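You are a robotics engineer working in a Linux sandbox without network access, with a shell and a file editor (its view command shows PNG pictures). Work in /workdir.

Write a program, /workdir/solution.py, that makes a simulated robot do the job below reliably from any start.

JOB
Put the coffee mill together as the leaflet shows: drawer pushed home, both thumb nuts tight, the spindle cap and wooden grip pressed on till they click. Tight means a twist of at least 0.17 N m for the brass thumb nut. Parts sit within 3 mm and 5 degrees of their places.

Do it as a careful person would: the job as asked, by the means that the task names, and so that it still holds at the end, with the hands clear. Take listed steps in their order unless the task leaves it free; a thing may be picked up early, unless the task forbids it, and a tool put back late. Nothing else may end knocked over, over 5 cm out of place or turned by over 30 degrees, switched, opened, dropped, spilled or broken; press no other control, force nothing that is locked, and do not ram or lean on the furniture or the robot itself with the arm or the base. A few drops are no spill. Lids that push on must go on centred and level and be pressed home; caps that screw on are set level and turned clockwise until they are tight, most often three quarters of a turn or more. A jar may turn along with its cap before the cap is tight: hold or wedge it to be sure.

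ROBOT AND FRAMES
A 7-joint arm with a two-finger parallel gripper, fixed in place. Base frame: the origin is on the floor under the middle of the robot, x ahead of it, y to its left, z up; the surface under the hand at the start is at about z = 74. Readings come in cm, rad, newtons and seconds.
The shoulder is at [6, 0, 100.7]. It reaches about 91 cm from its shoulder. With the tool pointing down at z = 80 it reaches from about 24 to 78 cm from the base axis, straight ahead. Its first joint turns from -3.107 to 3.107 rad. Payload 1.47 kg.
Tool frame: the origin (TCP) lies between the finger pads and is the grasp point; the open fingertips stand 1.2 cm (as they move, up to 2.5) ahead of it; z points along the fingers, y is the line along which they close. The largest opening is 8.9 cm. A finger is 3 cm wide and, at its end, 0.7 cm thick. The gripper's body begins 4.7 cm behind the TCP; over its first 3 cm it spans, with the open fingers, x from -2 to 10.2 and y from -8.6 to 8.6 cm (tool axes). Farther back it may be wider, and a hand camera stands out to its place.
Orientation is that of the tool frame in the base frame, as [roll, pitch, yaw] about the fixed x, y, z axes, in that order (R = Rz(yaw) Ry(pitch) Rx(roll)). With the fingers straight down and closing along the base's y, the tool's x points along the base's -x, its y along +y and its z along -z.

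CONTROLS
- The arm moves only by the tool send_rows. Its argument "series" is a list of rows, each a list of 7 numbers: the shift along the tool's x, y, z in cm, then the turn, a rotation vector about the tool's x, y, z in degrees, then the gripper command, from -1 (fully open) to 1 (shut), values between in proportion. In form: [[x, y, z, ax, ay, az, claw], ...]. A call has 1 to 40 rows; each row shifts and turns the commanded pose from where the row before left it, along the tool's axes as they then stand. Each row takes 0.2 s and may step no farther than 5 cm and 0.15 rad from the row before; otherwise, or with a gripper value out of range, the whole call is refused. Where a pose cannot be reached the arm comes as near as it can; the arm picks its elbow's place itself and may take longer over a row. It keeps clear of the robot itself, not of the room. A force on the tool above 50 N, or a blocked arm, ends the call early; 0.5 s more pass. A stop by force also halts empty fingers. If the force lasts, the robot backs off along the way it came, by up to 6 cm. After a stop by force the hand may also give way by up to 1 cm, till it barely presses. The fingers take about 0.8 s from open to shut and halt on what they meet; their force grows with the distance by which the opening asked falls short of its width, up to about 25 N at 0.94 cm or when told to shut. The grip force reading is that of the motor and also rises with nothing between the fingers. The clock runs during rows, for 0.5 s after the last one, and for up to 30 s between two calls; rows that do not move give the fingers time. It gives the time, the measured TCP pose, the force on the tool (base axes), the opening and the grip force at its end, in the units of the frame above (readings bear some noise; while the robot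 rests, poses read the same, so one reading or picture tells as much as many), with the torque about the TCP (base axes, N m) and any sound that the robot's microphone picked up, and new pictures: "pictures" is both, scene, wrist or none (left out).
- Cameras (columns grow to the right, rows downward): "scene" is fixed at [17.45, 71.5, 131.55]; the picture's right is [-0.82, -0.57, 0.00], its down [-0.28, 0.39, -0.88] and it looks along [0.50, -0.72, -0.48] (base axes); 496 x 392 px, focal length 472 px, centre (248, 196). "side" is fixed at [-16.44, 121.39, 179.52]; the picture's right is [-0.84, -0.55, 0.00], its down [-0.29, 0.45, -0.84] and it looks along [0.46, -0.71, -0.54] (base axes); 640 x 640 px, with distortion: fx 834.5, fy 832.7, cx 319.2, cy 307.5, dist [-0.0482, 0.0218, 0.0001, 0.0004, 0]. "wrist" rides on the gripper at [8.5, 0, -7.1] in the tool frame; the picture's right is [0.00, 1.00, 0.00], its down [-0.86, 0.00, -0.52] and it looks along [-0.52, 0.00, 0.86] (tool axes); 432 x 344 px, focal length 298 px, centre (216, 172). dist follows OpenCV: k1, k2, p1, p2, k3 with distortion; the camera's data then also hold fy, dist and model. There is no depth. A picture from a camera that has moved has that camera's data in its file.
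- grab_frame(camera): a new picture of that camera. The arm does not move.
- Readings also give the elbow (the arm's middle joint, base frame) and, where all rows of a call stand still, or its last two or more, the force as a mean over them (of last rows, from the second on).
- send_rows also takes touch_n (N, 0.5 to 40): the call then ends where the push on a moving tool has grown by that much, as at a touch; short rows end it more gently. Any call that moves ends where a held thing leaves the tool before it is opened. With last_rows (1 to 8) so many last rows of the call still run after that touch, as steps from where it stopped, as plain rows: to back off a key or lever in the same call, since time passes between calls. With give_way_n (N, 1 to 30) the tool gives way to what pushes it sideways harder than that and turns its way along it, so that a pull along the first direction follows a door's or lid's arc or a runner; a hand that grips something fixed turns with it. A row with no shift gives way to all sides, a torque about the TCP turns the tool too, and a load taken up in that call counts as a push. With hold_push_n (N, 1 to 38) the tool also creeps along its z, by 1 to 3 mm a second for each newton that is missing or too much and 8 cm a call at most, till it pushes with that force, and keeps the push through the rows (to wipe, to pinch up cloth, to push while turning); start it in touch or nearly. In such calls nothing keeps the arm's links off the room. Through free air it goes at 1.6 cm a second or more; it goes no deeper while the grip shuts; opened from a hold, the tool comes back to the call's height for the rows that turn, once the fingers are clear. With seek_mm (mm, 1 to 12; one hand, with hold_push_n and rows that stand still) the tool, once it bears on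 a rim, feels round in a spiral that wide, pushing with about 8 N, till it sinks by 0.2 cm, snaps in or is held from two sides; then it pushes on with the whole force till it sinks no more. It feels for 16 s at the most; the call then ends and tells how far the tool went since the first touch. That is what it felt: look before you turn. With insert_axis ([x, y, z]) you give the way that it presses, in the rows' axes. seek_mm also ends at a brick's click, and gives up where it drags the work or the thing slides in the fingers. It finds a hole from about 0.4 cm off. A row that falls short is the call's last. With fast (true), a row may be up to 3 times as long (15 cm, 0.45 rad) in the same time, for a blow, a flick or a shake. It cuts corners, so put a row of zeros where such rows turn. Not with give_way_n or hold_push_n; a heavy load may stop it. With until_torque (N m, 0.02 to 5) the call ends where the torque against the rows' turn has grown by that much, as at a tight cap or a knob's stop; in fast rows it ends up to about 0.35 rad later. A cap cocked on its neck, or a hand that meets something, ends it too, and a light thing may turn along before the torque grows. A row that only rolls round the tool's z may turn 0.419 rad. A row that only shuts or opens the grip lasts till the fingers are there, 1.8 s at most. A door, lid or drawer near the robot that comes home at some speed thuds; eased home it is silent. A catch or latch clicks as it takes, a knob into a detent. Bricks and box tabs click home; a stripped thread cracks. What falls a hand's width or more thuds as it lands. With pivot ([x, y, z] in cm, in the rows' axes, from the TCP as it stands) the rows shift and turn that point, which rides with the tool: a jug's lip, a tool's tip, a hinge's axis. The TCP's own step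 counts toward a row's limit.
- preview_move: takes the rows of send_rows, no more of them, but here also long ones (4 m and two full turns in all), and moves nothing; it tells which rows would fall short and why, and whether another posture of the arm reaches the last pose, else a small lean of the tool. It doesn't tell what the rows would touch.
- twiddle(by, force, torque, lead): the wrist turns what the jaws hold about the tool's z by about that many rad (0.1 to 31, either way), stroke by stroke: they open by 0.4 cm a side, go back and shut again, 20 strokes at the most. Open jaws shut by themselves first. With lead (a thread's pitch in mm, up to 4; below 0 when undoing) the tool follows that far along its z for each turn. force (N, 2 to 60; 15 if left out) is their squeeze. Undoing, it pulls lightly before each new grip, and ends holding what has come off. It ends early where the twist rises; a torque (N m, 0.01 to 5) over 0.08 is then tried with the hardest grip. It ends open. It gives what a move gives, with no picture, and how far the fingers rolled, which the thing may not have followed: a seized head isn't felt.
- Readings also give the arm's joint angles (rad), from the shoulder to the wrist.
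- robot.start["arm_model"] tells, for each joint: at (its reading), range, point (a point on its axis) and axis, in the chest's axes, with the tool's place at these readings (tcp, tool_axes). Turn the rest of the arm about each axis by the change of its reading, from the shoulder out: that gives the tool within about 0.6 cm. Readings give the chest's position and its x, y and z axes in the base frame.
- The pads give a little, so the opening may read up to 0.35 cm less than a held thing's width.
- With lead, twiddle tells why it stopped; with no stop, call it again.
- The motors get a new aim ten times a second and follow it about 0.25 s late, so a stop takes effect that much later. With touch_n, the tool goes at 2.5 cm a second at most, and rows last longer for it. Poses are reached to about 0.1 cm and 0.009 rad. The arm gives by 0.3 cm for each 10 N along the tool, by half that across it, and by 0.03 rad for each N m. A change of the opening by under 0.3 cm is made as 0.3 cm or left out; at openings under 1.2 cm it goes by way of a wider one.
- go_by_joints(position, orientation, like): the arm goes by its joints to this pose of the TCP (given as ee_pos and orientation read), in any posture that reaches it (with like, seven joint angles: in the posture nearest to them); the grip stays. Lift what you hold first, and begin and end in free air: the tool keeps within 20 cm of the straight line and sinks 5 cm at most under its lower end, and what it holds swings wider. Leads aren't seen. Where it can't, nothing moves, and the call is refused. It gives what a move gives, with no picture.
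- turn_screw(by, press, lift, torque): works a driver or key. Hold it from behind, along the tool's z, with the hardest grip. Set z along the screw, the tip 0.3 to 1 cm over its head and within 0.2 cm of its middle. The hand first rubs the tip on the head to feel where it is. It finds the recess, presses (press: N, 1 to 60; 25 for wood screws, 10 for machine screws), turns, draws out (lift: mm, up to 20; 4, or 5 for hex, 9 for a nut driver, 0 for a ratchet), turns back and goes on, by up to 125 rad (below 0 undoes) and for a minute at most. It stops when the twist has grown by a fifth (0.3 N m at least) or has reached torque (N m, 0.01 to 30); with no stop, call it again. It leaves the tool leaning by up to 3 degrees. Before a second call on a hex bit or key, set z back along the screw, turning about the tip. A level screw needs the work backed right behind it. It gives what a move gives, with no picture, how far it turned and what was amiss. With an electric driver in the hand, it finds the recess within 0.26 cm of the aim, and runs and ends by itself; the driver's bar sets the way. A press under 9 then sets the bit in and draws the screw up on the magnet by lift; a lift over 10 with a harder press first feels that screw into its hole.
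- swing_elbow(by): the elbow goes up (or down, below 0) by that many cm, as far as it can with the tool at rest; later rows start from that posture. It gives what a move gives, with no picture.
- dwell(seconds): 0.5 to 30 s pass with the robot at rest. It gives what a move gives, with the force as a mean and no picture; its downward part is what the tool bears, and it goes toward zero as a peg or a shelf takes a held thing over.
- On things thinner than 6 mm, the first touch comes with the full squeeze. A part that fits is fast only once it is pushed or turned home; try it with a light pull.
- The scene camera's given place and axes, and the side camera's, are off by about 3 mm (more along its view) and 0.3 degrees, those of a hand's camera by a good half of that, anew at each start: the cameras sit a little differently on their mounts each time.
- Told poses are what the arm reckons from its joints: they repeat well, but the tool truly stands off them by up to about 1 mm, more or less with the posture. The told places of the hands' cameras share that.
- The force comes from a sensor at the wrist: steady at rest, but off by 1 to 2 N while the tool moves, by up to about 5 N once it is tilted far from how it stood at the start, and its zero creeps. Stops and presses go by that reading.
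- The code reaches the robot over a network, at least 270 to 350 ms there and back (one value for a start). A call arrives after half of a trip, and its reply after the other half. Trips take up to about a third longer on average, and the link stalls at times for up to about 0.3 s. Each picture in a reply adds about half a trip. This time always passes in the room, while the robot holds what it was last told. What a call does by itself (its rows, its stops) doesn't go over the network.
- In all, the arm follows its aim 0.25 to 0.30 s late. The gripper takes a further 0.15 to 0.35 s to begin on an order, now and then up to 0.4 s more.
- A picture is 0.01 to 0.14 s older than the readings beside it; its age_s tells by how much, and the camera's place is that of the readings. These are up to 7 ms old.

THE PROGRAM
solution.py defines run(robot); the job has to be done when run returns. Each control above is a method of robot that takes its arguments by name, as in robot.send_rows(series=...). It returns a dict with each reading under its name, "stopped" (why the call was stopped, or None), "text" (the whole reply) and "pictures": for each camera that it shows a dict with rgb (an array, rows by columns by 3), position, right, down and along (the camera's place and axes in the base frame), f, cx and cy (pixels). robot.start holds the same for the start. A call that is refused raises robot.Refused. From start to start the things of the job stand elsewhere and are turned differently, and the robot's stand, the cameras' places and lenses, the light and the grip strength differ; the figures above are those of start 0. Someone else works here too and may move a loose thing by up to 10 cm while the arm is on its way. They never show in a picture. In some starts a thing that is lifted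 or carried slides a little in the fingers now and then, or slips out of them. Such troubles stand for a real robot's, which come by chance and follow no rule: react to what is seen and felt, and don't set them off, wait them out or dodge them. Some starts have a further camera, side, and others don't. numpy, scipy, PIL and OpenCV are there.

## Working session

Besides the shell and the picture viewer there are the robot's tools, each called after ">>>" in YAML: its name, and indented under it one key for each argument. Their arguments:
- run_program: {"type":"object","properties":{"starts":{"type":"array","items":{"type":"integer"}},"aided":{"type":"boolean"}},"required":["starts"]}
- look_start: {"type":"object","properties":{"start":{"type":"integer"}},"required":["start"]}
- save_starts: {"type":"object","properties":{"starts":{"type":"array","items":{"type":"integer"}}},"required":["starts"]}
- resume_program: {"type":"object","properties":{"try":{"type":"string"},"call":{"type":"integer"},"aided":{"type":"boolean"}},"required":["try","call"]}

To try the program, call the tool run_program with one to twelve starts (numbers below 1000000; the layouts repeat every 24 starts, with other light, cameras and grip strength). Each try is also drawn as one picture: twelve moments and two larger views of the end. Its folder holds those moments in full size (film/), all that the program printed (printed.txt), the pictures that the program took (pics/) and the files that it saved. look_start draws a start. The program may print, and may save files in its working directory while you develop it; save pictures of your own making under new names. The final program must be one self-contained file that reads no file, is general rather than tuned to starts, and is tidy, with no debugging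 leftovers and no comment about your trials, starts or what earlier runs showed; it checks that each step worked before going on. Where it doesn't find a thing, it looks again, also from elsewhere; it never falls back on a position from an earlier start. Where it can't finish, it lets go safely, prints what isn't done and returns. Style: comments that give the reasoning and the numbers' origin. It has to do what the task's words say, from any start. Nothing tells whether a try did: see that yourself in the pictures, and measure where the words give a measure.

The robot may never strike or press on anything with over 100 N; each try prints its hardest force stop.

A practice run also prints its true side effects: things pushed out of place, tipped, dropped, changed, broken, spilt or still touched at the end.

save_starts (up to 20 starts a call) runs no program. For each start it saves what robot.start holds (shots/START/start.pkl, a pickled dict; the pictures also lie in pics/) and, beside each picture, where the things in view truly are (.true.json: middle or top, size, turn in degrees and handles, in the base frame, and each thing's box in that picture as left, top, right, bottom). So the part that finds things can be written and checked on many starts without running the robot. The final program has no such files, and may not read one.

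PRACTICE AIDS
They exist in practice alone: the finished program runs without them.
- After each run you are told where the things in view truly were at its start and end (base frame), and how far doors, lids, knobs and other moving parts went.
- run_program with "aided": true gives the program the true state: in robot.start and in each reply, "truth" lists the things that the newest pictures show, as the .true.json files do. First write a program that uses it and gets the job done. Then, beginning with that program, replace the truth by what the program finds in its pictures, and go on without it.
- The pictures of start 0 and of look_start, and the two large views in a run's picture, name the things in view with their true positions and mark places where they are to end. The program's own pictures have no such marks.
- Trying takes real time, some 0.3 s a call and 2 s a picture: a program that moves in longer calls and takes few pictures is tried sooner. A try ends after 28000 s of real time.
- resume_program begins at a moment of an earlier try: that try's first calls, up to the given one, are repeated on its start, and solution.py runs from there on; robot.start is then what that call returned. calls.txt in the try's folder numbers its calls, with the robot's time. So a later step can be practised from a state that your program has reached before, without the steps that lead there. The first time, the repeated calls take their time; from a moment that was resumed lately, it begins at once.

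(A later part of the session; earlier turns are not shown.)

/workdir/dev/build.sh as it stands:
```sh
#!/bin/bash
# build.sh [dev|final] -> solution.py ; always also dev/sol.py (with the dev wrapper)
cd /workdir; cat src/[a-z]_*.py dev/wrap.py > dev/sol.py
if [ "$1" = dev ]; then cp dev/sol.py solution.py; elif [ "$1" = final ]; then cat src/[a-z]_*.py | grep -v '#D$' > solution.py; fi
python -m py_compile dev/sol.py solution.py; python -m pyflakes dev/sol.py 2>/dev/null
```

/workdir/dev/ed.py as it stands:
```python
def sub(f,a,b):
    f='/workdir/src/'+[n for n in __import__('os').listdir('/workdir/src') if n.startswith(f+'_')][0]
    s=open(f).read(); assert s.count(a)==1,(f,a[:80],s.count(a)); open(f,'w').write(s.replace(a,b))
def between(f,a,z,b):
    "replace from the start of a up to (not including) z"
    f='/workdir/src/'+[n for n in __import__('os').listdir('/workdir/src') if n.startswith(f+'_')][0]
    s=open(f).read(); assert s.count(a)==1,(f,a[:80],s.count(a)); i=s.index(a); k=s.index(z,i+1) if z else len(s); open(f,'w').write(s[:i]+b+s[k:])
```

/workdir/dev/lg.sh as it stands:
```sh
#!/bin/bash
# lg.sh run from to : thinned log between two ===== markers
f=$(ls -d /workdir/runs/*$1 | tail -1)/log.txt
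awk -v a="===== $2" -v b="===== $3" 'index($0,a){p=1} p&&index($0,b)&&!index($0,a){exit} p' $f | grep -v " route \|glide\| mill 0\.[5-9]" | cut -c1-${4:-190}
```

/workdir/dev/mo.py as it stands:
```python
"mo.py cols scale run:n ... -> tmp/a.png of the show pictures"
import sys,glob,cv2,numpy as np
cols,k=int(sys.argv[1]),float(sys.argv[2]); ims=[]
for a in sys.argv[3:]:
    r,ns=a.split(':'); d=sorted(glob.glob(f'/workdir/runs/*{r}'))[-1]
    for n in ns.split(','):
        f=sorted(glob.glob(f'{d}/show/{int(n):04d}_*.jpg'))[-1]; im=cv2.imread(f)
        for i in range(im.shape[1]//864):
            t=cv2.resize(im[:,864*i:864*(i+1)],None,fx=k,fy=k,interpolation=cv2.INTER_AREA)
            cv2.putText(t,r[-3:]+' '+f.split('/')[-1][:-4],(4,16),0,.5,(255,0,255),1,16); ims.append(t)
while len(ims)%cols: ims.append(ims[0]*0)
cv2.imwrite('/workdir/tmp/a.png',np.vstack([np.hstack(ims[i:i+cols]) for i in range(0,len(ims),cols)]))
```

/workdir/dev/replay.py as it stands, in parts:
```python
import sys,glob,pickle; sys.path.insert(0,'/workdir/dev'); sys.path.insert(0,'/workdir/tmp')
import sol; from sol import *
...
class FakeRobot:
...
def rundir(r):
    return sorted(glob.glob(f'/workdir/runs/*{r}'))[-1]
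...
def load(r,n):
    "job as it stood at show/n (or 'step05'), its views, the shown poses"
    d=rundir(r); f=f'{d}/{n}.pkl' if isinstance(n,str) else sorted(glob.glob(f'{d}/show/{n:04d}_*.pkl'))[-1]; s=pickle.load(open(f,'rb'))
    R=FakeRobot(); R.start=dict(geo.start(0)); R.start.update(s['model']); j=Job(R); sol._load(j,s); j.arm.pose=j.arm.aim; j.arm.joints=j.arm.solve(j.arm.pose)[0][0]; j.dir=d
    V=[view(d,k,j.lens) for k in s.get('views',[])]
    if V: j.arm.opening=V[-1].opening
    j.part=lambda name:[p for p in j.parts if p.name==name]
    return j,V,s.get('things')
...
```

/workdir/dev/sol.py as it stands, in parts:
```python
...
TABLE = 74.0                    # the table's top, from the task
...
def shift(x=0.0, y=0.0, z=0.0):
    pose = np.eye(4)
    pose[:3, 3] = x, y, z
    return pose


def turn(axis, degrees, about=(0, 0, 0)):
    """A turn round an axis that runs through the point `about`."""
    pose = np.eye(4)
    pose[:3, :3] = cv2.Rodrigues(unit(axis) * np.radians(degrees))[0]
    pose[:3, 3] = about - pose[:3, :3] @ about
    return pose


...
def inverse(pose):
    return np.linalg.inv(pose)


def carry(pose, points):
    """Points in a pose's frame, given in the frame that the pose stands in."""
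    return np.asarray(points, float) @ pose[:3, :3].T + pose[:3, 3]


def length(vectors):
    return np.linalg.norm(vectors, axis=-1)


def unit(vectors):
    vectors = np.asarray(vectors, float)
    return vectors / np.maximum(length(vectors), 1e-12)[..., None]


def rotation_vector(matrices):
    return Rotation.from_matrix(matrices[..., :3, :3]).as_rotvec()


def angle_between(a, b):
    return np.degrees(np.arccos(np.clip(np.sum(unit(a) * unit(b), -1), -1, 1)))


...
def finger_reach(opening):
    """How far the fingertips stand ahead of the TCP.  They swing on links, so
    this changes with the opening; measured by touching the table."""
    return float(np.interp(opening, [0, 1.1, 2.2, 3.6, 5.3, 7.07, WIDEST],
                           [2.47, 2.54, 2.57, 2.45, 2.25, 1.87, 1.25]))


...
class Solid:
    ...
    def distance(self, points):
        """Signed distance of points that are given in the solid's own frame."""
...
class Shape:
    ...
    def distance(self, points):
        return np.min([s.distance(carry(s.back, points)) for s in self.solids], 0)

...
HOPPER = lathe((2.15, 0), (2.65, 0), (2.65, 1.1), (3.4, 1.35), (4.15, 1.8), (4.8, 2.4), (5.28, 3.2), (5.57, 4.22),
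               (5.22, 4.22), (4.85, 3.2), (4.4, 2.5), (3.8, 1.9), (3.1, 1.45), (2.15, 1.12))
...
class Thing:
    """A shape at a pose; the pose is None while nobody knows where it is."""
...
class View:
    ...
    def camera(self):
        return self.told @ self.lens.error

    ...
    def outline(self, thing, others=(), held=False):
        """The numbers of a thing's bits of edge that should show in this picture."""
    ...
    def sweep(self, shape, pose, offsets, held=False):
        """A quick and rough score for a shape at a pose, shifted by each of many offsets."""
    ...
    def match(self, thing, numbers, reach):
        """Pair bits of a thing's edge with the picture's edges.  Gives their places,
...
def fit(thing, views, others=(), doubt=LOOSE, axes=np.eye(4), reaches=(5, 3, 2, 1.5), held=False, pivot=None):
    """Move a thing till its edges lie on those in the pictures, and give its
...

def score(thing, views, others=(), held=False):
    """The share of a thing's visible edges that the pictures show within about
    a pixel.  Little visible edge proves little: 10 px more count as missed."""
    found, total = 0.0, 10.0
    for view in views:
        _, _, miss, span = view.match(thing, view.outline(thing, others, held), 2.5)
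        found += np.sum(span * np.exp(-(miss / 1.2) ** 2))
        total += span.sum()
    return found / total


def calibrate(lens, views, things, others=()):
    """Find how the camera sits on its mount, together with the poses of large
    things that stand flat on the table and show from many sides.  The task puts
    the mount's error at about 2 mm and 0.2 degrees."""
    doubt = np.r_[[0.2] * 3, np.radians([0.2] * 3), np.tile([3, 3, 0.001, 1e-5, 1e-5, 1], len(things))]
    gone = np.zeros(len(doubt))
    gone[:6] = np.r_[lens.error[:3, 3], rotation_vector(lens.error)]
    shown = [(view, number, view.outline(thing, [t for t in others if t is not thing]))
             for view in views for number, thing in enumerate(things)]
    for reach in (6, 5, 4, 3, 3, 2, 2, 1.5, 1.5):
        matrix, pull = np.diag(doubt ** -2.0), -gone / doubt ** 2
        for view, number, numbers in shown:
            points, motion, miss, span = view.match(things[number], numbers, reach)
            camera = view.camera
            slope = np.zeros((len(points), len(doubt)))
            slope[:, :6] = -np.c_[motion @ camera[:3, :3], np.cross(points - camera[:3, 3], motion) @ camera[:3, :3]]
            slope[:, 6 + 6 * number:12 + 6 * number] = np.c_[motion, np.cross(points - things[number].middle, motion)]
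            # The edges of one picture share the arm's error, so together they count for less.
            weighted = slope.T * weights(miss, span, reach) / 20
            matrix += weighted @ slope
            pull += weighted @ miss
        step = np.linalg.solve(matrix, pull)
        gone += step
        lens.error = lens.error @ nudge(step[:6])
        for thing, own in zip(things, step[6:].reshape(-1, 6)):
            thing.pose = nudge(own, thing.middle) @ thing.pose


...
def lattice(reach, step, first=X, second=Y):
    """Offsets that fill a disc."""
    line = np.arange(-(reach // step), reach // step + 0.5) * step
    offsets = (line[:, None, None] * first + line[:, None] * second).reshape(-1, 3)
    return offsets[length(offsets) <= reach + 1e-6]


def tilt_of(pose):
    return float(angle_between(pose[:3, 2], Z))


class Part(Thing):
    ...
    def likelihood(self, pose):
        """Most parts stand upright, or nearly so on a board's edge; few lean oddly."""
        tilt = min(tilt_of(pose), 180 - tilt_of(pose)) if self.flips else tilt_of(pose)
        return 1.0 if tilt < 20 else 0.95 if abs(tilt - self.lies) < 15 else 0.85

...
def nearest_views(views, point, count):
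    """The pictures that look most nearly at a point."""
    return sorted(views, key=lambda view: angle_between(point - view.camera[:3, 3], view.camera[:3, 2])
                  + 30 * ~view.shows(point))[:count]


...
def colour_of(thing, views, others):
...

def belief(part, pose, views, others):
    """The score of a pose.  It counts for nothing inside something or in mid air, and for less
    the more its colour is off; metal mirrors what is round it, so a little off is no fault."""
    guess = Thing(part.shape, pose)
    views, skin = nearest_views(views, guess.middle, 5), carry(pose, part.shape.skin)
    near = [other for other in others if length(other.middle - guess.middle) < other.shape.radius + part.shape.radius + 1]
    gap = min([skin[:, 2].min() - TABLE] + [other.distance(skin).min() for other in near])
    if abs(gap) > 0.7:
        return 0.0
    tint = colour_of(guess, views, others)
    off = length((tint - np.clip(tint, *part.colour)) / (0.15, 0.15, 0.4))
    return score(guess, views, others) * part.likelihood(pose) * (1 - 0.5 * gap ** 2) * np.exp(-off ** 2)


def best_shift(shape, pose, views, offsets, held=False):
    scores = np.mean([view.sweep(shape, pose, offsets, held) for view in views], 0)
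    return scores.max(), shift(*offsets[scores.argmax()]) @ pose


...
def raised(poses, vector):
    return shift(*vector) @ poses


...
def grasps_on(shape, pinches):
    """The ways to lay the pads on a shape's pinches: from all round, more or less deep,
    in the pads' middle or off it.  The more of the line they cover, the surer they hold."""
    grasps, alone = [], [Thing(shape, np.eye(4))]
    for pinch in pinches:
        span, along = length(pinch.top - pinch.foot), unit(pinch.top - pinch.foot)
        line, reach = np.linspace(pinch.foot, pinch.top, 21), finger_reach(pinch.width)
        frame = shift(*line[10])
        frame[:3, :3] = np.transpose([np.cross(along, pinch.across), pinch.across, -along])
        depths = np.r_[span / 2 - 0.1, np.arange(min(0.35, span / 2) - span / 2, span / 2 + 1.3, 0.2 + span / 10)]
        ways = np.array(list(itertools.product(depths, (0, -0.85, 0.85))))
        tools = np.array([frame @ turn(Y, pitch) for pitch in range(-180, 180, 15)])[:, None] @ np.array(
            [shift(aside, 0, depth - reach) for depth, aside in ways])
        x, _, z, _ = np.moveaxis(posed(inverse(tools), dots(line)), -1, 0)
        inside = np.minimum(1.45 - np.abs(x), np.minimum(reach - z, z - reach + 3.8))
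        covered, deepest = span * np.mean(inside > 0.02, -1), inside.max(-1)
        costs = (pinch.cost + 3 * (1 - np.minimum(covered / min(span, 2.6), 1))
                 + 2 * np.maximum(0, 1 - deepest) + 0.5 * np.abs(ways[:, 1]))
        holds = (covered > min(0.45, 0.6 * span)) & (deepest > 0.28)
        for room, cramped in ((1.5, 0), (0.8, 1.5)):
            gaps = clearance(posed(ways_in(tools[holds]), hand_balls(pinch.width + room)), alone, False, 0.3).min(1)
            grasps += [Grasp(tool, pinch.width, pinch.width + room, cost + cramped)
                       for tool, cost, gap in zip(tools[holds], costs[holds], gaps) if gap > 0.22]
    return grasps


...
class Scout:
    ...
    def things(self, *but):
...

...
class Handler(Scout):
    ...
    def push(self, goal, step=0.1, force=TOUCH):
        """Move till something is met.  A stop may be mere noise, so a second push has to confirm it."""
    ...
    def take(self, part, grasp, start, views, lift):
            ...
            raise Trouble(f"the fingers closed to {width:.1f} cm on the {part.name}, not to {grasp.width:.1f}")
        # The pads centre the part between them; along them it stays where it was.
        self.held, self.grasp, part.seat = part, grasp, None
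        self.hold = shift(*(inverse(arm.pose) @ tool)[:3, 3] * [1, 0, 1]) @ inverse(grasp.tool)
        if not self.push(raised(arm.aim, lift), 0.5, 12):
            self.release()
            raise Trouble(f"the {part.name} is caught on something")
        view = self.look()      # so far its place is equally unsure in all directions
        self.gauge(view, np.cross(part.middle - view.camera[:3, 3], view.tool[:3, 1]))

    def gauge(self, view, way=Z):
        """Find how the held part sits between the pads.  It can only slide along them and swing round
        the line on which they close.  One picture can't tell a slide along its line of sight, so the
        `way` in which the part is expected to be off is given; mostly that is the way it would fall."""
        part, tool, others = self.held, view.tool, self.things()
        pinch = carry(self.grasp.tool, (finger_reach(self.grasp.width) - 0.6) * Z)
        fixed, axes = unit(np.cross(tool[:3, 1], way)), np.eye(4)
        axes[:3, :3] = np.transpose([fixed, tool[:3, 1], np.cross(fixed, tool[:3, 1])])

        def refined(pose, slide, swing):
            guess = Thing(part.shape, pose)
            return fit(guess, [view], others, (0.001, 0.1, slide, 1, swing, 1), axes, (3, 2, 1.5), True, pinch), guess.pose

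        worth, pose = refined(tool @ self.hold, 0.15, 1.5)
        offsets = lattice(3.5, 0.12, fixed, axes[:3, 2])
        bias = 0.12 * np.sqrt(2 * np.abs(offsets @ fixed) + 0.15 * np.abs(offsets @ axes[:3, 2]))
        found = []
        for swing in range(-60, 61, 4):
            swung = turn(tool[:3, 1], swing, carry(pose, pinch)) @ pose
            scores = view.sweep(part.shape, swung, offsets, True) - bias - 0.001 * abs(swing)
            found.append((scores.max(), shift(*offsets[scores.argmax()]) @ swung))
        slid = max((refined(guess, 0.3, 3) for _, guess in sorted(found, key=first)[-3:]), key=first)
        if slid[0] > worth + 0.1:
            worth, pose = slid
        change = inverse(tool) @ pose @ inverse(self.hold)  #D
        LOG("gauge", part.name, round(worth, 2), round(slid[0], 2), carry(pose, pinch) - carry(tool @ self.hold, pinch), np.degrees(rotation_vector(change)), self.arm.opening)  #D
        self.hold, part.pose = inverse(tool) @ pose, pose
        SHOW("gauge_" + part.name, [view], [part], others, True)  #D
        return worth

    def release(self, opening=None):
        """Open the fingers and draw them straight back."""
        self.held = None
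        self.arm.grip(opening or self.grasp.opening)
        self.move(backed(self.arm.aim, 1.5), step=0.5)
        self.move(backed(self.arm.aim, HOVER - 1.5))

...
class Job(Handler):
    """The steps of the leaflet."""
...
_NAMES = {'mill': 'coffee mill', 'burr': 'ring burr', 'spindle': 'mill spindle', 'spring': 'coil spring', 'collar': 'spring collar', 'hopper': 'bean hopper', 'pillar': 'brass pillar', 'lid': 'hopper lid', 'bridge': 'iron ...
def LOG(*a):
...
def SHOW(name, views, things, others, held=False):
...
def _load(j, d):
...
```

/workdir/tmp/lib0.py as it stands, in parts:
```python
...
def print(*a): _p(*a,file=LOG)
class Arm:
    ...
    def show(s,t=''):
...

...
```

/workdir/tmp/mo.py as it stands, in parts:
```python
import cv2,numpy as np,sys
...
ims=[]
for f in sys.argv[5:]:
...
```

```bash
cd /workdir; grep -h -B3 "TROUBLE the mill is not" runs/033_start12[47]/log.txt | grep -v "glide\|true" | cut -c1-150 | head -20; for s in 120 123 124 127 128 135; do grep -h "guide crank" runs/033_start$s/log.txt | cut -c8-100 | head -4 | sed "s/^/$s /"; done; grep -h " mill 0\." runs/033*/log.txt | awk '{print $4}' | sort -n | head -40 | tr '\n' ' '
```

```text
1387.8 #714 mill 0.33 moved [ 0.19 -0.02] 1.9
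1390.8 #715 TROUBLE the mill is not where it was
--
2623.0 #1437 gauge grip 0.66 0.66 [-0.05  0.03 -0.14] [-0.05 -4.03 -0.08] 2.68
2623.0 #1437 mill 0.2 moved [-0.07  0.2 ] -0.7
2624.8 #1438 TROUBLE the mill is not where it was
120 #1009 guide crank [0.27] [ 0.03  0.08 19.05] [-2.12  1.12 -0.43]
120 #1023 guide crank [0.18] [ 0.03  0.08 19.05] [-2.12  1.12 -0.43]
123 #983 guide crank [0.62] [ 0.24  0.01 19.14] [-1.18  3.62 -0.28]
123 #988 guide crank [0.6] [ 0.21  0.04 19.11] [-1.69  4.22 -1.25]
123 #1002 guide crank [0.67] [ 0.15 -0.22 19.12] [5.64 3.83 0.27]
123 #1020 guide crank [0.59] [ 0.18 -0.02 19.18] [-0.52  3.28  0.73]
124 #922 guide crank [0.6] [ 0.12 -0.37 19.11] [1.17 3.78 0.64]
124 #927 guide crank [0.57] [ 0.27 -0.38 19.18] [3.93 4.92 0.94]
124 #945 guide crank [0.67] [ 0.16 -0.1  19.05] [-1.09  5.6  -1.73]
124 #960 guide crank [0.6] [ 0.23 -0.1  19.02] [-1.2   4.99 -2.69]
127 #1475 guide crank [0.23] [ 0.17 -0.04 19.05] [-0.12  2.8   1.05]
127 #1487 guide crank [0.28] [ 0.17 -0.04 19.05] [-0.12  2.8   1.05]
128 #1164 guide crank [0.62] [ 0.18 -0.19 19.23] [ 5.29  4.27 -1.01]
128 #1177 guide crank [0.68] [ 0.23 -0.2  19.13] [ 3.64  4.4  -1.59]
128 #1191 guide crank [0.66] [ 0.18 -0.26 19.14] [ 6.42  4.27 -3.28]
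135 #1344 guide crank [0.5] [ 0.26 -0.02 19.12] [-2.58  5.88 -2.06]
135 #1349 guide crank [0.7] [ 0.21  0.06 19.15] [-5.67  6.64 -0.94]
135 #1381 guide crank [0.59] [ 0.38  0.09 19.09] [-6.51  8.35 -2.33]
135 #1405 guide crank [0.3] [ 0.38  0.09 19.09] [-6.51  8.35 -2.33]
0.2 0.21 0.29 0.3 0.33 0.34 0.34 0.35 0.37 0.37 0.38 0.38 0.39 0.41 0.42 0.43 0.43 0.44 0.45 0.45 0.45 0.45 0.45 0.46 0.46 0.46 0.47 0.48 0.48 0.49 0.49 0.49 0.49 0.5 0.5 0.5 0.5 0.51 0.51 0.51 
```

```bash
cd /workdir; python dev/mo.py 3 0.7 033_start120:1009 033_start128:1164 033_start135:1344,1381 033_start123:983 033_start127:1475; dev/lg.sh 033_start128 grip zzz 170 | grep -v "true " | head -40; grep -h " mill 0\.[234]" runs/033*/log.txt | awk '$4<0.44' | cut -c1-80
```

```text
2494.8 #1120 ===== grip cpu 86
2502.1 #1125 confirm grip [0.34, 0.0, 0.67] (array([ 52.92, -55.81,  76.18]), 91)
2502.1 #1125 plan grip 24.0 None
2506.7 #1128 take grip 0.7 0.58 True [-0.   -0.01 -0.03]
2513.8 #1131 grip 2.81 2.76 [0.03 0.04 0.03]
2515.9 #1133 gauge grip 0.68 0.67 [-0.    0.02 -0.01] [-0.54 -2.24 -0.04] 2.81
2515.9 #1133 put_down grip [ 38.   -48.    75.34] 82 0 12.2
2520.9 #1135 gauge grip 0.63 0.63 [-0. -0. -0.] [-0.48 -0.09  0.41] 2.81
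2539.0 #1146 confirm grip [0.6, 0.0, 0.61] (array([ 38.16, -48.2 ,  75.34]), 76)
2539.0 #1146 plan grip 10.4 (1.1, 61, 15)
2549.1 #1152 take grip 0.64 0.4 True [-0.02 -0.   -0.03]
2556.2 #1155 grip 2.81 2.76 [ 0.03 -0.03 -0.  ]
2558.2 #1157 gauge grip 0.62 0.62 [ 0.01 -0.02  0.01] [-0.87 -2.81  0.8 ] 2.81
2569.3 #1164 gauge grip 0.53 0.54 [ 0.    0.01 -0.01] [ 0.67 -0.94 -0.52] 2.81
2569.3 #1164 guide crank [0.62] [ 0.18 -0.19 19.23] [ 5.29  4.27 -1.01]
2575.0 #1166 gate 19.75 0 19.09 [-1.6  1.2  1.8] [ 0.08 -0.  ]
2580.8 #1169 stall? 17.87 17.949999999665792 [-2.2 -0.4  5.8]
2580.8 #1169 lowered 17.87 17.949999999665792 [-2.2 -0.4  5.8]
2592.8 #1177 guide crank [0.68] [ 0.23 -0.2  19.13] [ 3.64  4.4  -1.59]
2592.8 #1177 examine grip [0.63, 0.64] short 0.16 aside 0.17 askew 4.5
2609.8 #1183 press 8 [ 0.06 -0.08 -0.21] [-1.9  0.9  7.9] 
2613.1 #1184    ! send_rows  ['heard: snap'] open 0.0
2613.1 #1184 press 14 [ 0.1  -0.09 -0.28] [-3.3  1.6 13.4] heard: snap
2623.2 #1191 guide crank [0.66] [ 0.18 -0.26 19.14] [ 6.42  4.27 -3.28]
2623.2 #1191 examine grip [0.63, 0.63] short -0.02 aside 0.13 askew 6.6
2623.2 #1191 TROUBLE the grip is not in line with its place
2638.5 #1201 confirm grip [0.54, 0.54, 0.57] (array([ 55.2 , -24.89,  93.32]), 10)
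2638.5 #1201 plan grip 0.3 (0.0, 10, 0)
2642.5 #1204 take grip 0.59 0.53 True [ 0.02 -0.   -0.03]
2650.3 #1207 grip 2.81 2.76 [-0.06  0.03 -0.08]
2652.7 #1208    ! send_rows stopped in row 8: the force on the tool changed by as much as was asked; the commanded pos ['heard: pop'] open 2.84
2655.5 #1209    ! send_rows stopped in row 10: the force on the tool changed by as much as was asked; the commanded po ['heard: snap'] open 2.84
2669.4 #1215 TROUBLE the grip is caught on something
2684.3 #1225 confirm grip [0.18, 0.28, 0.29] (array([ 55.4 , -24.72,  94.86]), 150)
2684.3 #1225 search grip search_on_mill [ 55.21 -24.45  95.65]
2698.5 #1233 suspects grip [(0.67, array([ 56., -13.,  86.])), (0.4, array([ 58., -13.,  86.])), (0.4, array([ 61., -16.,  77.])), (0.4, array([ 58., -13.,  86.]))]
2725.6 #1239 confirm grip [0.71, 0.03, 0.01] (array([ 55.64, -13.2 ,  85.92]), 68)
2725.6 #1239 plan grip 24.0 None
2725.6 #1239 TROUBLE the fingers can't get at the grip
2772.6 #1249 confirm grip [0.5, 0.03, 0.19] (array([ 55.87, -13.55,  85.91]), 58)
2270.9 #1154 mill 0.43 moved [-0.   -0.01] 0.1
 158.6 #95 mill 0.38 moved [-0.39  0.04] -2.2
 262.9 #159 mill 0.42 moved [-0.01  0.04] 6.8
 267.8 #163 mill 0.34 moved [ 0.27 -0.58] 6.1
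 294.2 #179 mill 0.43 moved [-0.1  -0.01] 5.7
 301.1 #185 mill 0.41 moved [-0.23 -0.33] -3.7
1387.8 #714 mill 0.33 moved [ 0.19 -0.02] 1.9
 237.9 #120 mill 0.3 moved [-0.2  -0.13] -4.7
 125.4 #81 mill 0.29 moved [-0.22 -0.29] 0.7
2623.0 #1437 mill 0.2 moved [-0.07  0.2 ] -0.7
 107.2 #66 mill 0.39 moved [-0.55 -0.29] -2.0
 125.3 #73 mill 0.37 moved [-0.5  -0.07] -2.0
 183.2 #107 mill 0.37 moved [0.44 0.95] 1.7
 198.8 #116 mill 0.34 moved [0.06 0.04] 1.4
 272.9 #163 mill 0.35 moved [0.72 0.93] 3.3
 286.6 #172 mill 0.21 moved [0.27 0.19] -1.2
 122.2 #71 mill 0.38 moved [-0.57  0.13] 1.7
```

View /workdir/tmp/a.png

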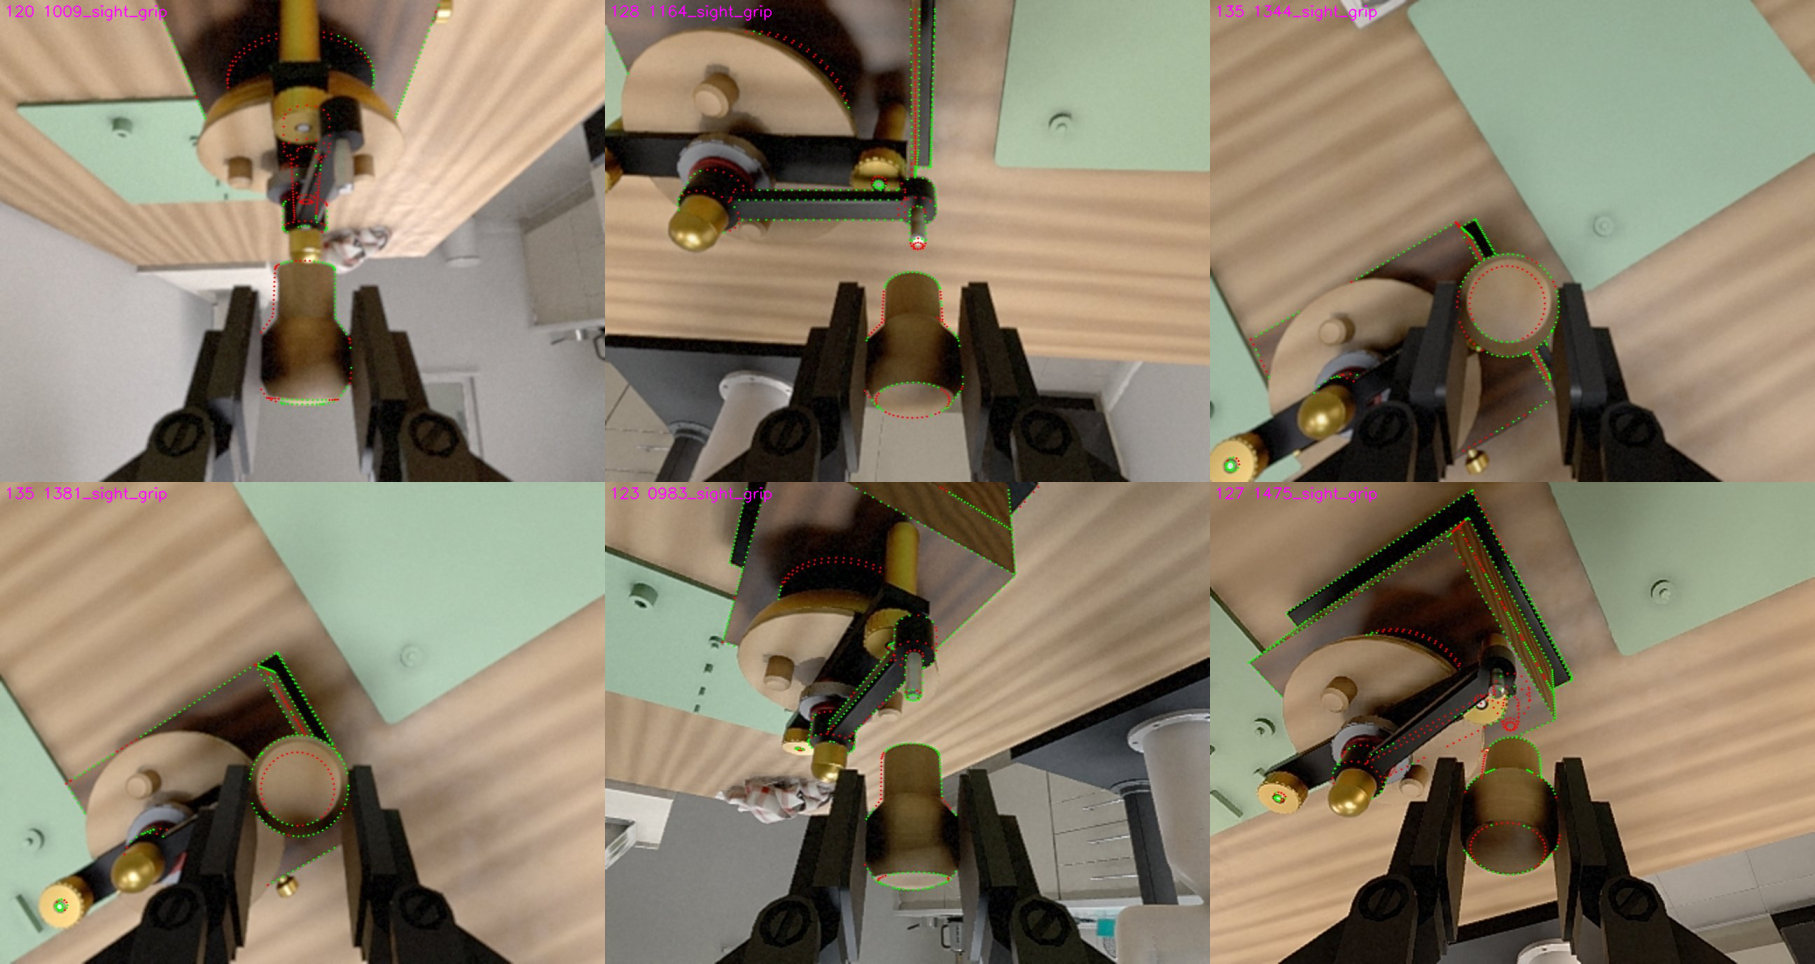

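```bash
cd /workdir; for s in 120 123; do grep -B14 -A22 -m1 "TROUBLE the fingers closed to 0.0" runs/033_start$s/log.txt | grep -v "glide\|route" | cut -c1-170; echo; done; grep -h TROUBLE runs/033*/log.txt | cut -d' ' -f3- | sed 's/^#[0-9]* //' | sed 's/^TROUBLE//' | sort | uniq -c | sort -rn | cut -c1-120
```

```text
 204.8 #117 confirm drawer [0.63, 0.63, 0.37] (array([ 38.02, -34.08,  76.37]), 1)
 204.8 #117       true mill drawer [38.0, -34.1, 76.4] tilt 0 yaw 133.0 mine-true [ 0.02  0.02 -0.03] tilt 0.6
 204.8 #117 plan drawer 2.1 (1.1, 1, 0)
 213.8 #120 take drawer 0.63 0.63 True [ 0.01 -0.    0.01]
 213.8 #120       true mill drawer [38.0, -34.1, 76.4] tilt 0 yaw 133.0 mine-true [ 0.03  0.02 -0.02] tilt 0.7
 221.1 #123 grip 0.0 0.99 [ 0.    0.02 -0.04]
 225.8 #126 TROUBLE the fingers closed to 0.0 cm on the drawer, not to 1.0
 235.6 #132 mill 0.69 moved [-0.01 -0.01] -0.1
 242.5 #136 confirm drawer [0.1, 0.67, 0.43] (array([ 35.46, -41.37,  76.39]), 1)
 242.5 #136       true mill drawer [35.4, -41.4, 76.4] tilt 0 yaw 133.0 mine-true [ 0.06  0.03 -0.01] tilt 0.8
 242.5 #136 plan drawer 2.1 (1.1, 1, 0)
 249.2 #139 take drawer 0.68 0.66 True [ 0.01  0.01 -0.01]
 249.2 #139       true mill drawer [35.4, -41.4, 76.4] tilt 0 yaw 133.0 mine-true [ 0.07  0.03 -0.01] tilt 0.6
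 256.4 #142 grip 0.99 0.99 [-0.    0.02 -0.04]
 258.5 #144 gauge drawer 0.57 0.57 [-0.01 -0.02 -0.  ] [-0.23  0.39 -0.25] 0.99
 258.5 #144       true mill drawer [35.4, -41.5, 79.3] tilt 0 yaw 133.0 mine-true [ 0.07  0.04 -0.01] tilt 0.9
 265.2 #148 gauge drawer 0.61 0.61 [ 0.01 -0.    0.08] [0.38 0.14 0.01] 0.99
 265.2 #148       true mill drawer [41.3, -10.8, 80.3] tilt 3 yaw -91.0 mine-true [-0.06 -0.01 -0.02] tilt 2.5

 973.0 #542 examine bush [0.76, 0.76] short -0.01 aside 0.08 askew 1.2
 973.0 #542       true bearing bush [55.9, -6.1, 88.5] tilt 0 yaw -143.0 mine-true [ 0.05  0.03 -0.04] tilt 1.2
 973.0 #542 ===== nut cpu 54
 981.1 #546 confirm nut [0.81] (array([55.17, 29.19, 75.46]), 1)
 981.1 #546 plan nut 1.2 (0.4, 1, 0)
 985.9 #549 take nut 0.81 0.83 True [-0.    0.    0.01]
 993.0 #552 grip 0.0 2.4 [ 0.02 -0.02  0.05]
 997.5 #555 TROUBLE the fingers closed to 0.0 cm on the nut, not to 2.4
1004.6 #560 mill 0.52 moved [-0.    0.01] 0.2
1015.7 #567 confirm nut [0.05, 0.0, 0.03] (array([55.75, 29.56, 75.63]), 36)
1015.7 #567 search nut search_near [55.16 29.2  75.47]
1033.8 #576 suspects nut [(0.82, array([59., 22., 75.])), (0.4, array([69., 50., 76.])), (0.32, array([78., 38., 75.])), (0.28, array([84., 21., 74.]))]
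1041.5 #580 confirm nut [0.85] (array([59.14, 22.32, 75.47]), 2)
1041.5 #580 plan nut 1.4 (0.4, 2, 0)
1045.6 #583 take nut 0.86 0.7 True [ 0.01 -0.   -0.  ]
1053.2 #586 grip 2.4 2.4 [-0.08 -0.07 -0.04]

     30  the fingers can't get at the grip
     22  the nut has not come tight
     12  the fingers can't get at the pillar
      9  the fingers can't get at the collar
      6  the bush has slid too far in the fingers
      5  the nut is caught on something
      5  the grip is not in line with its place
      4  the bush does not go into its place
      2  the mill is not where it was
      2  the grip is caught on something
      1  there is no place to put the bush down
      1  the washer slipped out of the fingers
      1  the spring is not in line with its place
      1  the spring has slid too far in the fingers
      1  the nut slipped out of the fingers
      1  the nut is not in line with its place
      1  the nut does not go into its place
      1  the lid has slid too far in the fingers
      1  the hopper slipped out of the fingers
      1  the grip is nowhere to be seen
      1  the fingers closed to 2.3 cm on the grip, not to 2.8
      1  the fingers closed to 0.0 cm on the nut, not to 2.4
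      1  the fingers closed to 0.0 cm on the drawer, not to 1.0
      1  the drawer slipped out of the fingers
      1  the crank has slid too far in the fingers
      1  the collar is not in line with its place
      1  the cap does not go into its place
      1  the bush slipped out of the fingers
      1  the burr slipped out of the fingers
      1  the bridge slipped out of the fingers
```

```bash
cd /workdir; for f in runs/03[123]*/log.txt; do grep -h "left the tool\|heard: thud" $f | cut -c1-135 | sed "s/^/${f:5:12} /; s/; the commanded pose.*\[/ [/"; done | head -60; dev/lg.sh 033_start125 pillar hopper 170 | head -20
```

```text
031_start124  113.5 #74    ! send_rows stopped in row 5: the held thing left the tool [] open 5.28
032_start121  244.2 #149    ! send_rows stopped in row 6: the held thing left the tool [] open 4.96
032_start121 2458.7 #1312    ! send_rows  ['heard: thud'] open 3.89
033_start120 1905.5 #1015    ! send_rows  ['heard: thud'] open 4.29
033_start127 1035.0 #577    ! send_rows stopped in row 6: the held thing left the tool [] open 0.0
033_start131  337.8 #196    ! go_by_joints the held thing left the tool [] open 2.92
033_start131  956.1 #536    ! send_rows stopped in row 6: the held thing left the tool [] open 0.0
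033_start133  383.4 #219    ! go_by_joints the held thing left the tool [] open 0.0
033_start135 2189.4 #1171    ! send_rows stopped in row 6: the held thing left the tool [] open 0.0
033_start135 2598.3 #1398    ! send_rows  ['heard: thud'] open 4.23
033_start136  734.7 #388    ! go_by_joints the held thing left the tool [] open 0.0
033_start136  955.0 #499    ! send_rows stopped in row 6: the held thing left the tool [] open 0.0
 614.2 #309 ===== pillar cpu 68
 624.2 #315 confirm pillar [0.69, 0.0, 0.7] (array([62.51, 11.35, 74.73]), 90)
 624.2 #315       true brass pillar [62.5, 11.4, 74.8] tilt 90 yaw -84.0 mine-true [ 0.01 -0.05 -0.07] tilt 89.8
 624.2 #315 plan pillar 24.0 None
 624.2 #315 TROUBLE the fingers can't get at the pillar
 666.1 #326 confirm pillar [0.68, 0.13, 0.68] (array([62.5 , 11.35, 74.71]), 90)
 666.1 #326       true brass pillar [62.5, 11.4, 74.8] tilt 90 yaw -84.0 mine-true [ 0.   -0.05 -0.09] tilt 89.6
 666.1 #326 plan pillar 24.0 None
 666.1 #326 TROUBLE the fingers can't get at the pillar
 707.4 #337 confirm pillar [0.68, 0.23, 0.68] (array([62.51, 11.37, 74.71]), 90)
 707.4 #337       true brass pillar [62.5, 11.4, 74.8] tilt 90 yaw -84.0 mine-true [ 0.01 -0.03 -0.09] tilt 90.0
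 707.4 #337 plan pillar 24.0 None
 707.4 #337 TROUBLE the fingers can't get at the pillar
 747.8 #348 confirm pillar [0.65, 0.0, 0.65] (array([62.52, 11.32, 74.69]), 90)
 747.8 #348       true brass pillar [62.5, 11.4, 74.8] tilt 90 yaw -84.0 mine-true [ 0.02 -0.08 -0.11] tilt 89.7
 747.8 #348 plan pillar 24.0 None
 747.8 #348 TROUBLE the fingers can't get at the pillar
 782.4 #359 confirm pillar [0.67, 0.18, 0.68] (array([62.49, 11.33, 74.74]), 90)
 782.4 #359       true brass pillar [62.5, 11.4, 74.8] tilt 90 yaw -84.0 mine-true [-0.01 -0.07 -0.06] tilt 89.7
 782.4 #359 plan pillar 24.0 None
```

```bash
cd /workdir; cp -r src src_033; cat > tmp/e1.py <<'E'
import sys; sys.path.insert(0,'/workdir/dev')
from ed import *
# ---- evidence / score
between('d','def score(thing','def calibrate','''def evidence(thing, views, others=(), held=False):
    """How many pixels of a thing's visible edges the pictures show within about a pixel,
    and how many there are.  Little visible edge proves little: 10 px more count as missed."""
    found, total = 0.0, 10.0
    for view in views:
        _, _, miss, span = view.match(thing, view.outline(thing, others, held), 2.5)
        found += np.sum(span * np.exp(-(miss / 1.2) ** 2))
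        total += span.sum()
    return found, total


def score(thing, views, others=(), held=False):
    return np.divide(*evidence(thing, views, others, held))


''')
# ---- belief
between('e','def belief(','def best_shift','''def belief(part, pose, views, others):
    """The score of a pose.  It counts for nothing inside something or in mid air, for less if most of it
    is hidden, and for less the more its colour is off; metal mirrors what is round it, so a little is no fault."""
    guess = Thing(part.shape, pose)
    views, skin = nearest_views(views, guess.middle, 5), carry(pose, part.shape.skin)
    near = [other for other in others if length(other.middle - guess.middle) < other.shape.radius + part.shape.radius + 1]
    gap = min([skin[:, 2].min() - TABLE] + [other.distance(skin).min() for other in near])
    shared = sum(np.mean(other.distance(carry(pose, part.shape.core)) < -0.05) for other in near if isinstance(other, Part))
    if abs(gap) > 0.7 or shared > 0.1:
        return 0.0
    tint = colour_of(guess, views, others)
    off = length((tint - np.clip(tint, *part.colour)) / (0.15, 0.15, 0.4))
    found, total = evidence(guess, views, near and others)
    return found / max(total, 0.5 * evidence(guess, views)[1]) * part.likelihood(pose) * (1 - 0.5 * gap ** 2) * np.exp(-off ** 2)


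'''.replace("near and others","others"))
# ---- grasps: not end-on to the camera
sub('f','''        holds = (covered''','''        # Seen end-on, a part hides the pin that it has to find, and its own lean doesn't show.
        slant = angle_between(tools[..., :3, :3] @ (-8.5, 0, 7.1 + reach), Z)
        costs += 4 * np.maximum(0, 1 - np.minimum(slant, 180 - slant) / 35)
        holds = (covered''')
# ---- gauge
between('i','    def gauge(','    def release','''    def gauge(self, view, way=Z, threaded=False):
        """Find how the held part sits between the pads.  It can only slide along them and swing round
        the line on which they close.  One picture can't tell a slide along its line of sight, so the
        `way` in which the part is expected to be off is given; mostly that is the way it would fall."""
        part, tool, others = self.held, view.tool, self.things()
        pinch = carry(self.grasp.tool, (finger_reach(self.grasp.width) - 0.6) * Z)
        fixed, axes = unit(np.cross(tool[:3, 1], way)), np.eye(4)
        axes[:3, :3] = np.transpose([fixed, tool[:3, 1], np.cross(fixed, tool[:3, 1])])
        rock, reaches = (4, (12, 8, 5, 3, 2, 1.5)) if part.shape is HOPPER else (1, (3, 2, 1.5))   # its rim is round

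        def refined(pose, slide, swing):
            guess = Thing(part.shape, pose)
            fit(guess, [view], others, (0.001, 0.1, slide, rock, swing, rock), axes, reaches, True, pinch)
            return *evidence(guess, [view], others, True), guess.pose

        shown, total, start = refined(tool @ self.hold, 0.15, 1.5)
        offsets = lattice(3.5, 0.12, fixed, axes[:3, 2])
        bias = 0.12 * np.sqrt(2 * np.abs(offsets @ fixed) + 0.15 * np.abs(offsets @ axes[:3, 2]))
        rough = []
        for swing in range(-100, 101, 4) if not threaded else ():
            swung = turn(tool[:3, 1], swing, carry(start, pinch)) @ start
            scores = view.sweep(part.shape, swung, offsets, True) - bias - 0.001 * abs(swing)
            rough.append((scores.max(), swing, shift(*offsets[scores.argmax()]) @ swung))
        # Some edge of the room always fits a part that is seen edge-on, so a slide has to be clearly better.
        found = [(shown / total, start)]
        for _, swing, guess in sorted(rough, key=first)[-4:]:
            shown, own, guess = refined(guess, 0.3, 3)
            found.append((shown / max(own, 0.8 * total) - 0.12 - 0.003 * min(abs(swing), 40), guess))
        pose = max(found, key=first)[1]
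        change = inverse(tool) @ pose @ inverse(self.hold)  #D
        LOG("gauge", part.name, [round(f[0], 2) for f in found], carry(pose, pinch) - carry(tool @ self.hold, pinch), np.degrees(rotation_vector(change)), self.arm.opening)  #D
        self.hold, part.pose = inverse(tool) @ pose, pose
        SHOW("gauge_" + part.name, [view], [part], others, True)  #D

''')
E
python tmp/e1.py; bash dev/build.sh; cat > dev/t_gauge2.py <<'E'
import sys; sys.path.insert(0,'/workdir/dev')
from replay import *
sol._log=None
o=pickle.load(open(f'/workdir/tmp/gauge{sys.argv[1]}.pkl','rb')); bad=0
for x in o:
    odd=x['s']>x['w']+0.05 and (x['dm']>.2 or x['da']>5)
    if not (odd or x['name']=='hopper' or x['ea'][0]>.3): continue
    d=rundir(x['r']); s=pickle.load(open(glob.glob(f"{d}/show/{x['n']:04d}_gauge_*.pkl")[0],'rb'))
    R=FakeRobot(); R.start=dict(geo.start(0)); R.start.update(s['model']); j=Job(R); sol._load(j,s); v=view(d,x['vn'],j.lens); part=j.held; j.hold=x['hold']
    way=Z if not x['first'] else np.cross(carry(v.tool@j.hold,part.shape.middle)-v.camera[:3,3],v.tool[:3,1])
    j.gauge(v,way); true=[t for t in v.truth if t['name']==sol._NAMES[part.name]]
    if not true: continue
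    t=min(true,key=lambda t:length(t['centre']-part.middle)); tl=tilt_of(part.pose)
    e=length(part.middle-t['centre']),abs(min(tl,180-tl)-min(t['tilt'],180-t['tilt']))
    if e[0]>.2 or e[1]>5 or x['ea'][0]>.3: print(x['r'][-3:],x['n'],x['name'],'F' if x['first'] else ' ','base',[float(k) for k in x['ea']],'new %.2f %.0f'%e,'score %.2f'%score(part,[v],j.things(),True))
E
export OMP_NUM_THREADS=1 OPENBLAS_NUM_THREADS=1; python dev/t_gauge2.py 0 > tmp/o0 & python dev/t_gauge2.py 1 > tmp/o1; wait; cat tmp/o0 tmp/o1
```

```text
127 132 drawer   base [0.36, 3.0] new 0.13 1 score 0.72
127 204 spindle F base [2.24, 0.0] new 2.24 0 score 0.28
127 207 spindle   base [2.27, 1.0] new 0.29 1 score 0.59
127 238 spring F base [0.16, 7.0] new 0.16 7 score 0.46
127 242 spring   base [0.69, 47.0] new 0.69 47 score 0.58
127 431 hopper F base [0.67, 8.0] new 0.55 7 score 0.31
127 435 hopper   base [0.52, 7.0] new 0.54 6 score 0.27
127 440 hopper   base [0.48, 6.0] new 0.48 6 score 0.29
127 447 hopper   base [0.38, 5.0] new 0.10 0 score 0.69
127 484 hopper   base [0.43, 6.0] new 0.42 6 score 0.27
131 293 spring   base [0.27, 1.0] new 0.27 1 score 0.55
133 194 drawer F base [0.7, 5.0] new 0.70 5 score 0.61
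133 200 drawer   base [0.64, 5.0] new 0.64 5 score 0.58
133 356 spring F base [0.47, 3.0] new 0.29 4 score 0.69
133 360 spring   base [0.33, 19.0] new 0.33 19 score 0.57
133 365 spring   base [0.39, 22.0] new 0.39 22 score 0.61
133 396 spring   base [0.39, 23.0] new 0.39 23 score 0.59
135 239 spring F base [0.18, 6.0] new 0.18 6 score 0.39
135 243 spring   base [0.23, 4.0] new 0.23 4 score 0.45
135 440 bush   base [0.16, 1.0] new 0.64 27 score 0.54
135 445 bush   base [0.73, 26.0] new 0.73 26 score 0.46
135 487 bush   base [0.58, 35.0] new 0.58 35 score 0.47
135 530 bush   base [0.7, 25.0] new 0.70 25 score 0.42
135 571 bush   base [0.57, 37.0] new 0.57 37 score 0.37
135 609 bush   base [0.12, 2.0] new 0.65 36 score 0.54
135 614 bush   base [0.75, 35.0] new 0.75 35 score 0.48
135 1083 lid   base [1.49, 35.0] new 2.54 46 score 0.62
135 1229 crank F base [1.41, 17.0] new 0.15 2 score 0.54
135 1232 crank   base [2.29, 32.0] new 2.42 12 score 0.48
135 1236 crank   base [2.89, 19.0] new 2.92 18 score 0.51
136 414 hopper F base [0.59, 7.0] new 0.55 6 score 0.28
136 417 hopper   base [0.61, 6.0] new 0.09 0 score 0.68
136 424 hopper   base [0.58, 5.0] new 0.07 0 score 0.71
136 429 hopper   base [0.45, 5.0] new 0.13 0 score 0.71
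136 458 hopper   base [0.26, 7.0] new 0.23 1 score 0.57
```

```bash
cd /workdir; cat > tmp/e2.py <<'E'
import sys; sys.path.insert(0,'/workdir/dev')
from ed import *
between('i','    def gauge(','    def release','''    def gauge(self, view, way=Z, threaded=False):
        """Find how the held part sits between the pads.  It can only slide along them and swing round
        the line on which they close.  One picture can't tell a shift along its line of sight, so the `way`
        in which the part may be a little off is given.  A long slide is sought the way that it would fall."""
        part, tool, others = self.held, view.tool, self.things()
        pinch = carry(self.grasp.tool, (finger_reach(self.grasp.width) - 0.6) * Z)

        def axes(way):
            across = unit(np.cross(tool[:3, 1], way))
            return np.transpose([across, tool[:3, 1], np.cross(across, tool[:3, 1])])

        def refined(pose, way, slide, swing):
            guess = Thing(part.shape, pose)
            fit(guess, [view], others, (0.001, 0.1, slide, 1.5, swing, 1.5), axes(way), (3, 2, 1.5), True, pinch)
            return *evidence(guess, [view], others, True), guess.pose

        start = tool @ self.hold
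        rocks = range(-10, 11, 2) if part.shape is HOPPER else [0]      # the pads roll on its curved wall
        shown, total, start = max((refined(turn(tool[:3, 0], rock, carry(start, pinch)) @ start, way, 0.15, 1.5)
                                   for rock in rocks), key=first)
        across, _, down = axes(Z).T
        offsets = lattice(3.5, 0.12, across, down)
        bias = 0.12 * np.sqrt(2 * np.abs(offsets @ across) + 0.15 * np.abs(offsets @ down))
        rough = []
        for swing in () if threaded else range(-100, 101, 4):
            swung = turn(tool[:3, 1], swing, carry(start, pinch)) @ start
            scores = view.sweep(part.shape, swung, offsets, True) - bias - 0.001 * abs(swing)
            rough.append((scores.max(), swing, shift(*offsets[scores.argmax()]) @ swung))
        # Some edge of the room always fits a part that is seen edge-on, so a slide has to be clearly better.
        found = [(shown / total, start)]
        for _, swing, guess in sorted(rough, key=first)[-4:]:
            shown, own, guess = refined(guess, Z, 0.3, 3)
            found.append((shown / max(own, 0.8 * total) - 0.12 - 0.003 * min(abs(swing), 40), guess))
        pose = max(found, key=first)[1]
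        change = inverse(tool) @ pose @ inverse(self.hold)  #D
        LOG("gauge", part.name, [round(f[0], 2) for f in found], carry(pose, pinch) - carry(tool @ self.hold, pinch), np.degrees(rotation_vector(change)), self.arm.opening)  #D
        self.hold, part.pose = inverse(tool) @ pose, pose
        SHOW("gauge_" + part.name, [view], [part], others, True)  #D

''')
sub('i','''        self.gauge(view, np.cross(part.middle - view.camera[:3, 3], view.tool[:3, 1]))
''','''        self.gauge(view, np.cross(part.middle - view.camera[:3, 3], view.tool[:3, 1]))
        sunk = (carry(start, part.shape.skin) + lift)[:, 2].min() - carry(part.pose, part.shape.skin)[:, 2].min()
        if sunk > 0.7:          # it may still be on its peg
            self.push(raised(arm.aim, sunk * Z), 0.5, 12)
''')
E
python tmp/e2.py; bash dev/build.sh; export OMP_NUM_THREADS=1 OPENBLAS_NUM_THREADS=1; python dev/t_gauge2.py 0 > tmp/o0 & python dev/t_gauge2.py 1 > tmp/o1; wait; cat tmp/o0 tmp/o1 | grep -v "bush\|spring"
```

```text
127 132 drawer   base [0.36, 3.0] new 0.58 12 score 0.58
127 204 spindle F base [2.24, 0.0] new 0.05 1 score 0.60
127 207 spindle   base [2.27, 1.0] new 0.29 1 score 0.59
127 431 hopper F base [0.67, 8.0] new 0.17 1 score 0.46
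127 435 hopper   base [0.52, 7.0] new 0.09 1 score 0.61
127 440 hopper   base [0.48, 6.0] new 0.09 0 score 0.70
127 447 hopper   base [0.38, 5.0] new 0.08 1 score 0.51
127 484 hopper   base [0.43, 6.0] new 0.48 0 score 0.44
133 194 drawer F base [0.7, 5.0] new 0.70 5 score 0.61
133 200 drawer   base [0.64, 5.0] new 0.64 5 score 0.58
135 1083 lid   base [1.49, 35.0] new 2.54 46 score 0.63
135 1229 crank F base [1.41, 17.0] new 0.24 1 score 0.59
135 1232 crank   base [2.29, 32.0] new 2.29 31 score 0.20
135 1236 crank   base [2.89, 19.0] new 2.92 18 score 0.51
136 414 hopper F base [0.59, 7.0] new 0.10 1 score 0.48
136 417 hopper   base [0.61, 6.0] new 0.31 1 score 0.52
136 424 hopper   base [0.58, 5.0] new 0.17 0 score 0.64
136 429 hopper   base [0.45, 5.0] new 0.15 1 score 0.47
136 458 hopper   base [0.26, 7.0] new 0.28 3 score 0.40
```

```bash
cd /workdir; cat > tmp/e3.py <<'E'
import sys; sys.path.insert(0,'/workdir/dev')
from ed import *
between('i','''        def refined(pose, way, slide, swing):''','''        across, _, down''','''        def refined(pose, way, slide, swing):
            guess = Thing(part.shape, pose)
            fit(guess, [view], others, (0.001, 0.1, slide, rock, swing, rock), axes(way), reaches, True, pinch)
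            return *evidence(guess, [view], others, True), guess.pose

        start, rock, reaches = tool @ self.hold, 1, (3, 2, 1.5)
        if part.shape is HOPPER:        # the pads roll on its curved wall
            rock, reaches = 3, (7, 5, 3, 2, 1.5)
            start = max((refined(turn(tool[:3, 0], roll, carry(start, pinch)) @ start, way, 0.15, 2)
                         for roll in range(-9, 10, 3)), key=first)[2]
        shown, total, kept = refined(start, way, 0.15, 1.5)
''')
sub('i','found = [(shown / total, start)]','found = [(shown / total, kept)]')
E
python tmp/e3.py; bash dev/build.sh; export OMP_NUM_THREADS=1 OPENBLAS_NUM_THREADS=1; python dev/t_gauge2.py 0 > tmp/o0 & python dev/t_gauge2.py 1 > tmp/o1; wait; cat tmp/o0 tmp/o1 | grep -v "bush\|spring"
```

```text
127 132 drawer   base [0.36, 3.0] new 0.13 1 score 0.72
127 204 spindle F base [2.24, 0.0] new 0.06 1 score 0.61
127 207 spindle   base [2.27, 1.0] new 0.07 1 score 0.59
127 431 hopper F base [0.67, 8.0] new 0.09 0 score 0.67
127 435 hopper   base [0.52, 7.0] new 0.07 0 score 0.67
127 440 hopper   base [0.48, 6.0] new 0.10 0 score 0.70
127 447 hopper   base [0.38, 5.0] new 0.11 0 score 0.69
127 484 hopper   base [0.43, 6.0] new 0.07 1 score 0.67
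133 194 drawer F base [0.7, 5.0] new 0.70 5 score 0.61
133 200 drawer   base [0.64, 5.0] new 0.64 5 score 0.58
135 1083 lid   base [1.49, 35.0] new 2.80 28 score 0.50
135 1229 crank F base [1.41, 17.0] new 0.22 1 score 0.59
135 1232 crank   base [2.29, 32.0] new 2.29 32 score 0.17
135 1236 crank   base [2.89, 19.0] new 2.89 19 score 0.32
136 414 hopper F base [0.59, 7.0] new 0.24 0 score 0.46
136 417 hopper   base [0.61, 6.0] new 0.09 0 score 0.69
136 424 hopper   base [0.58, 5.0] new 0.07 0 score 0.71
136 429 hopper   base [0.45, 5.0] new 0.13 0 score 0.71
```

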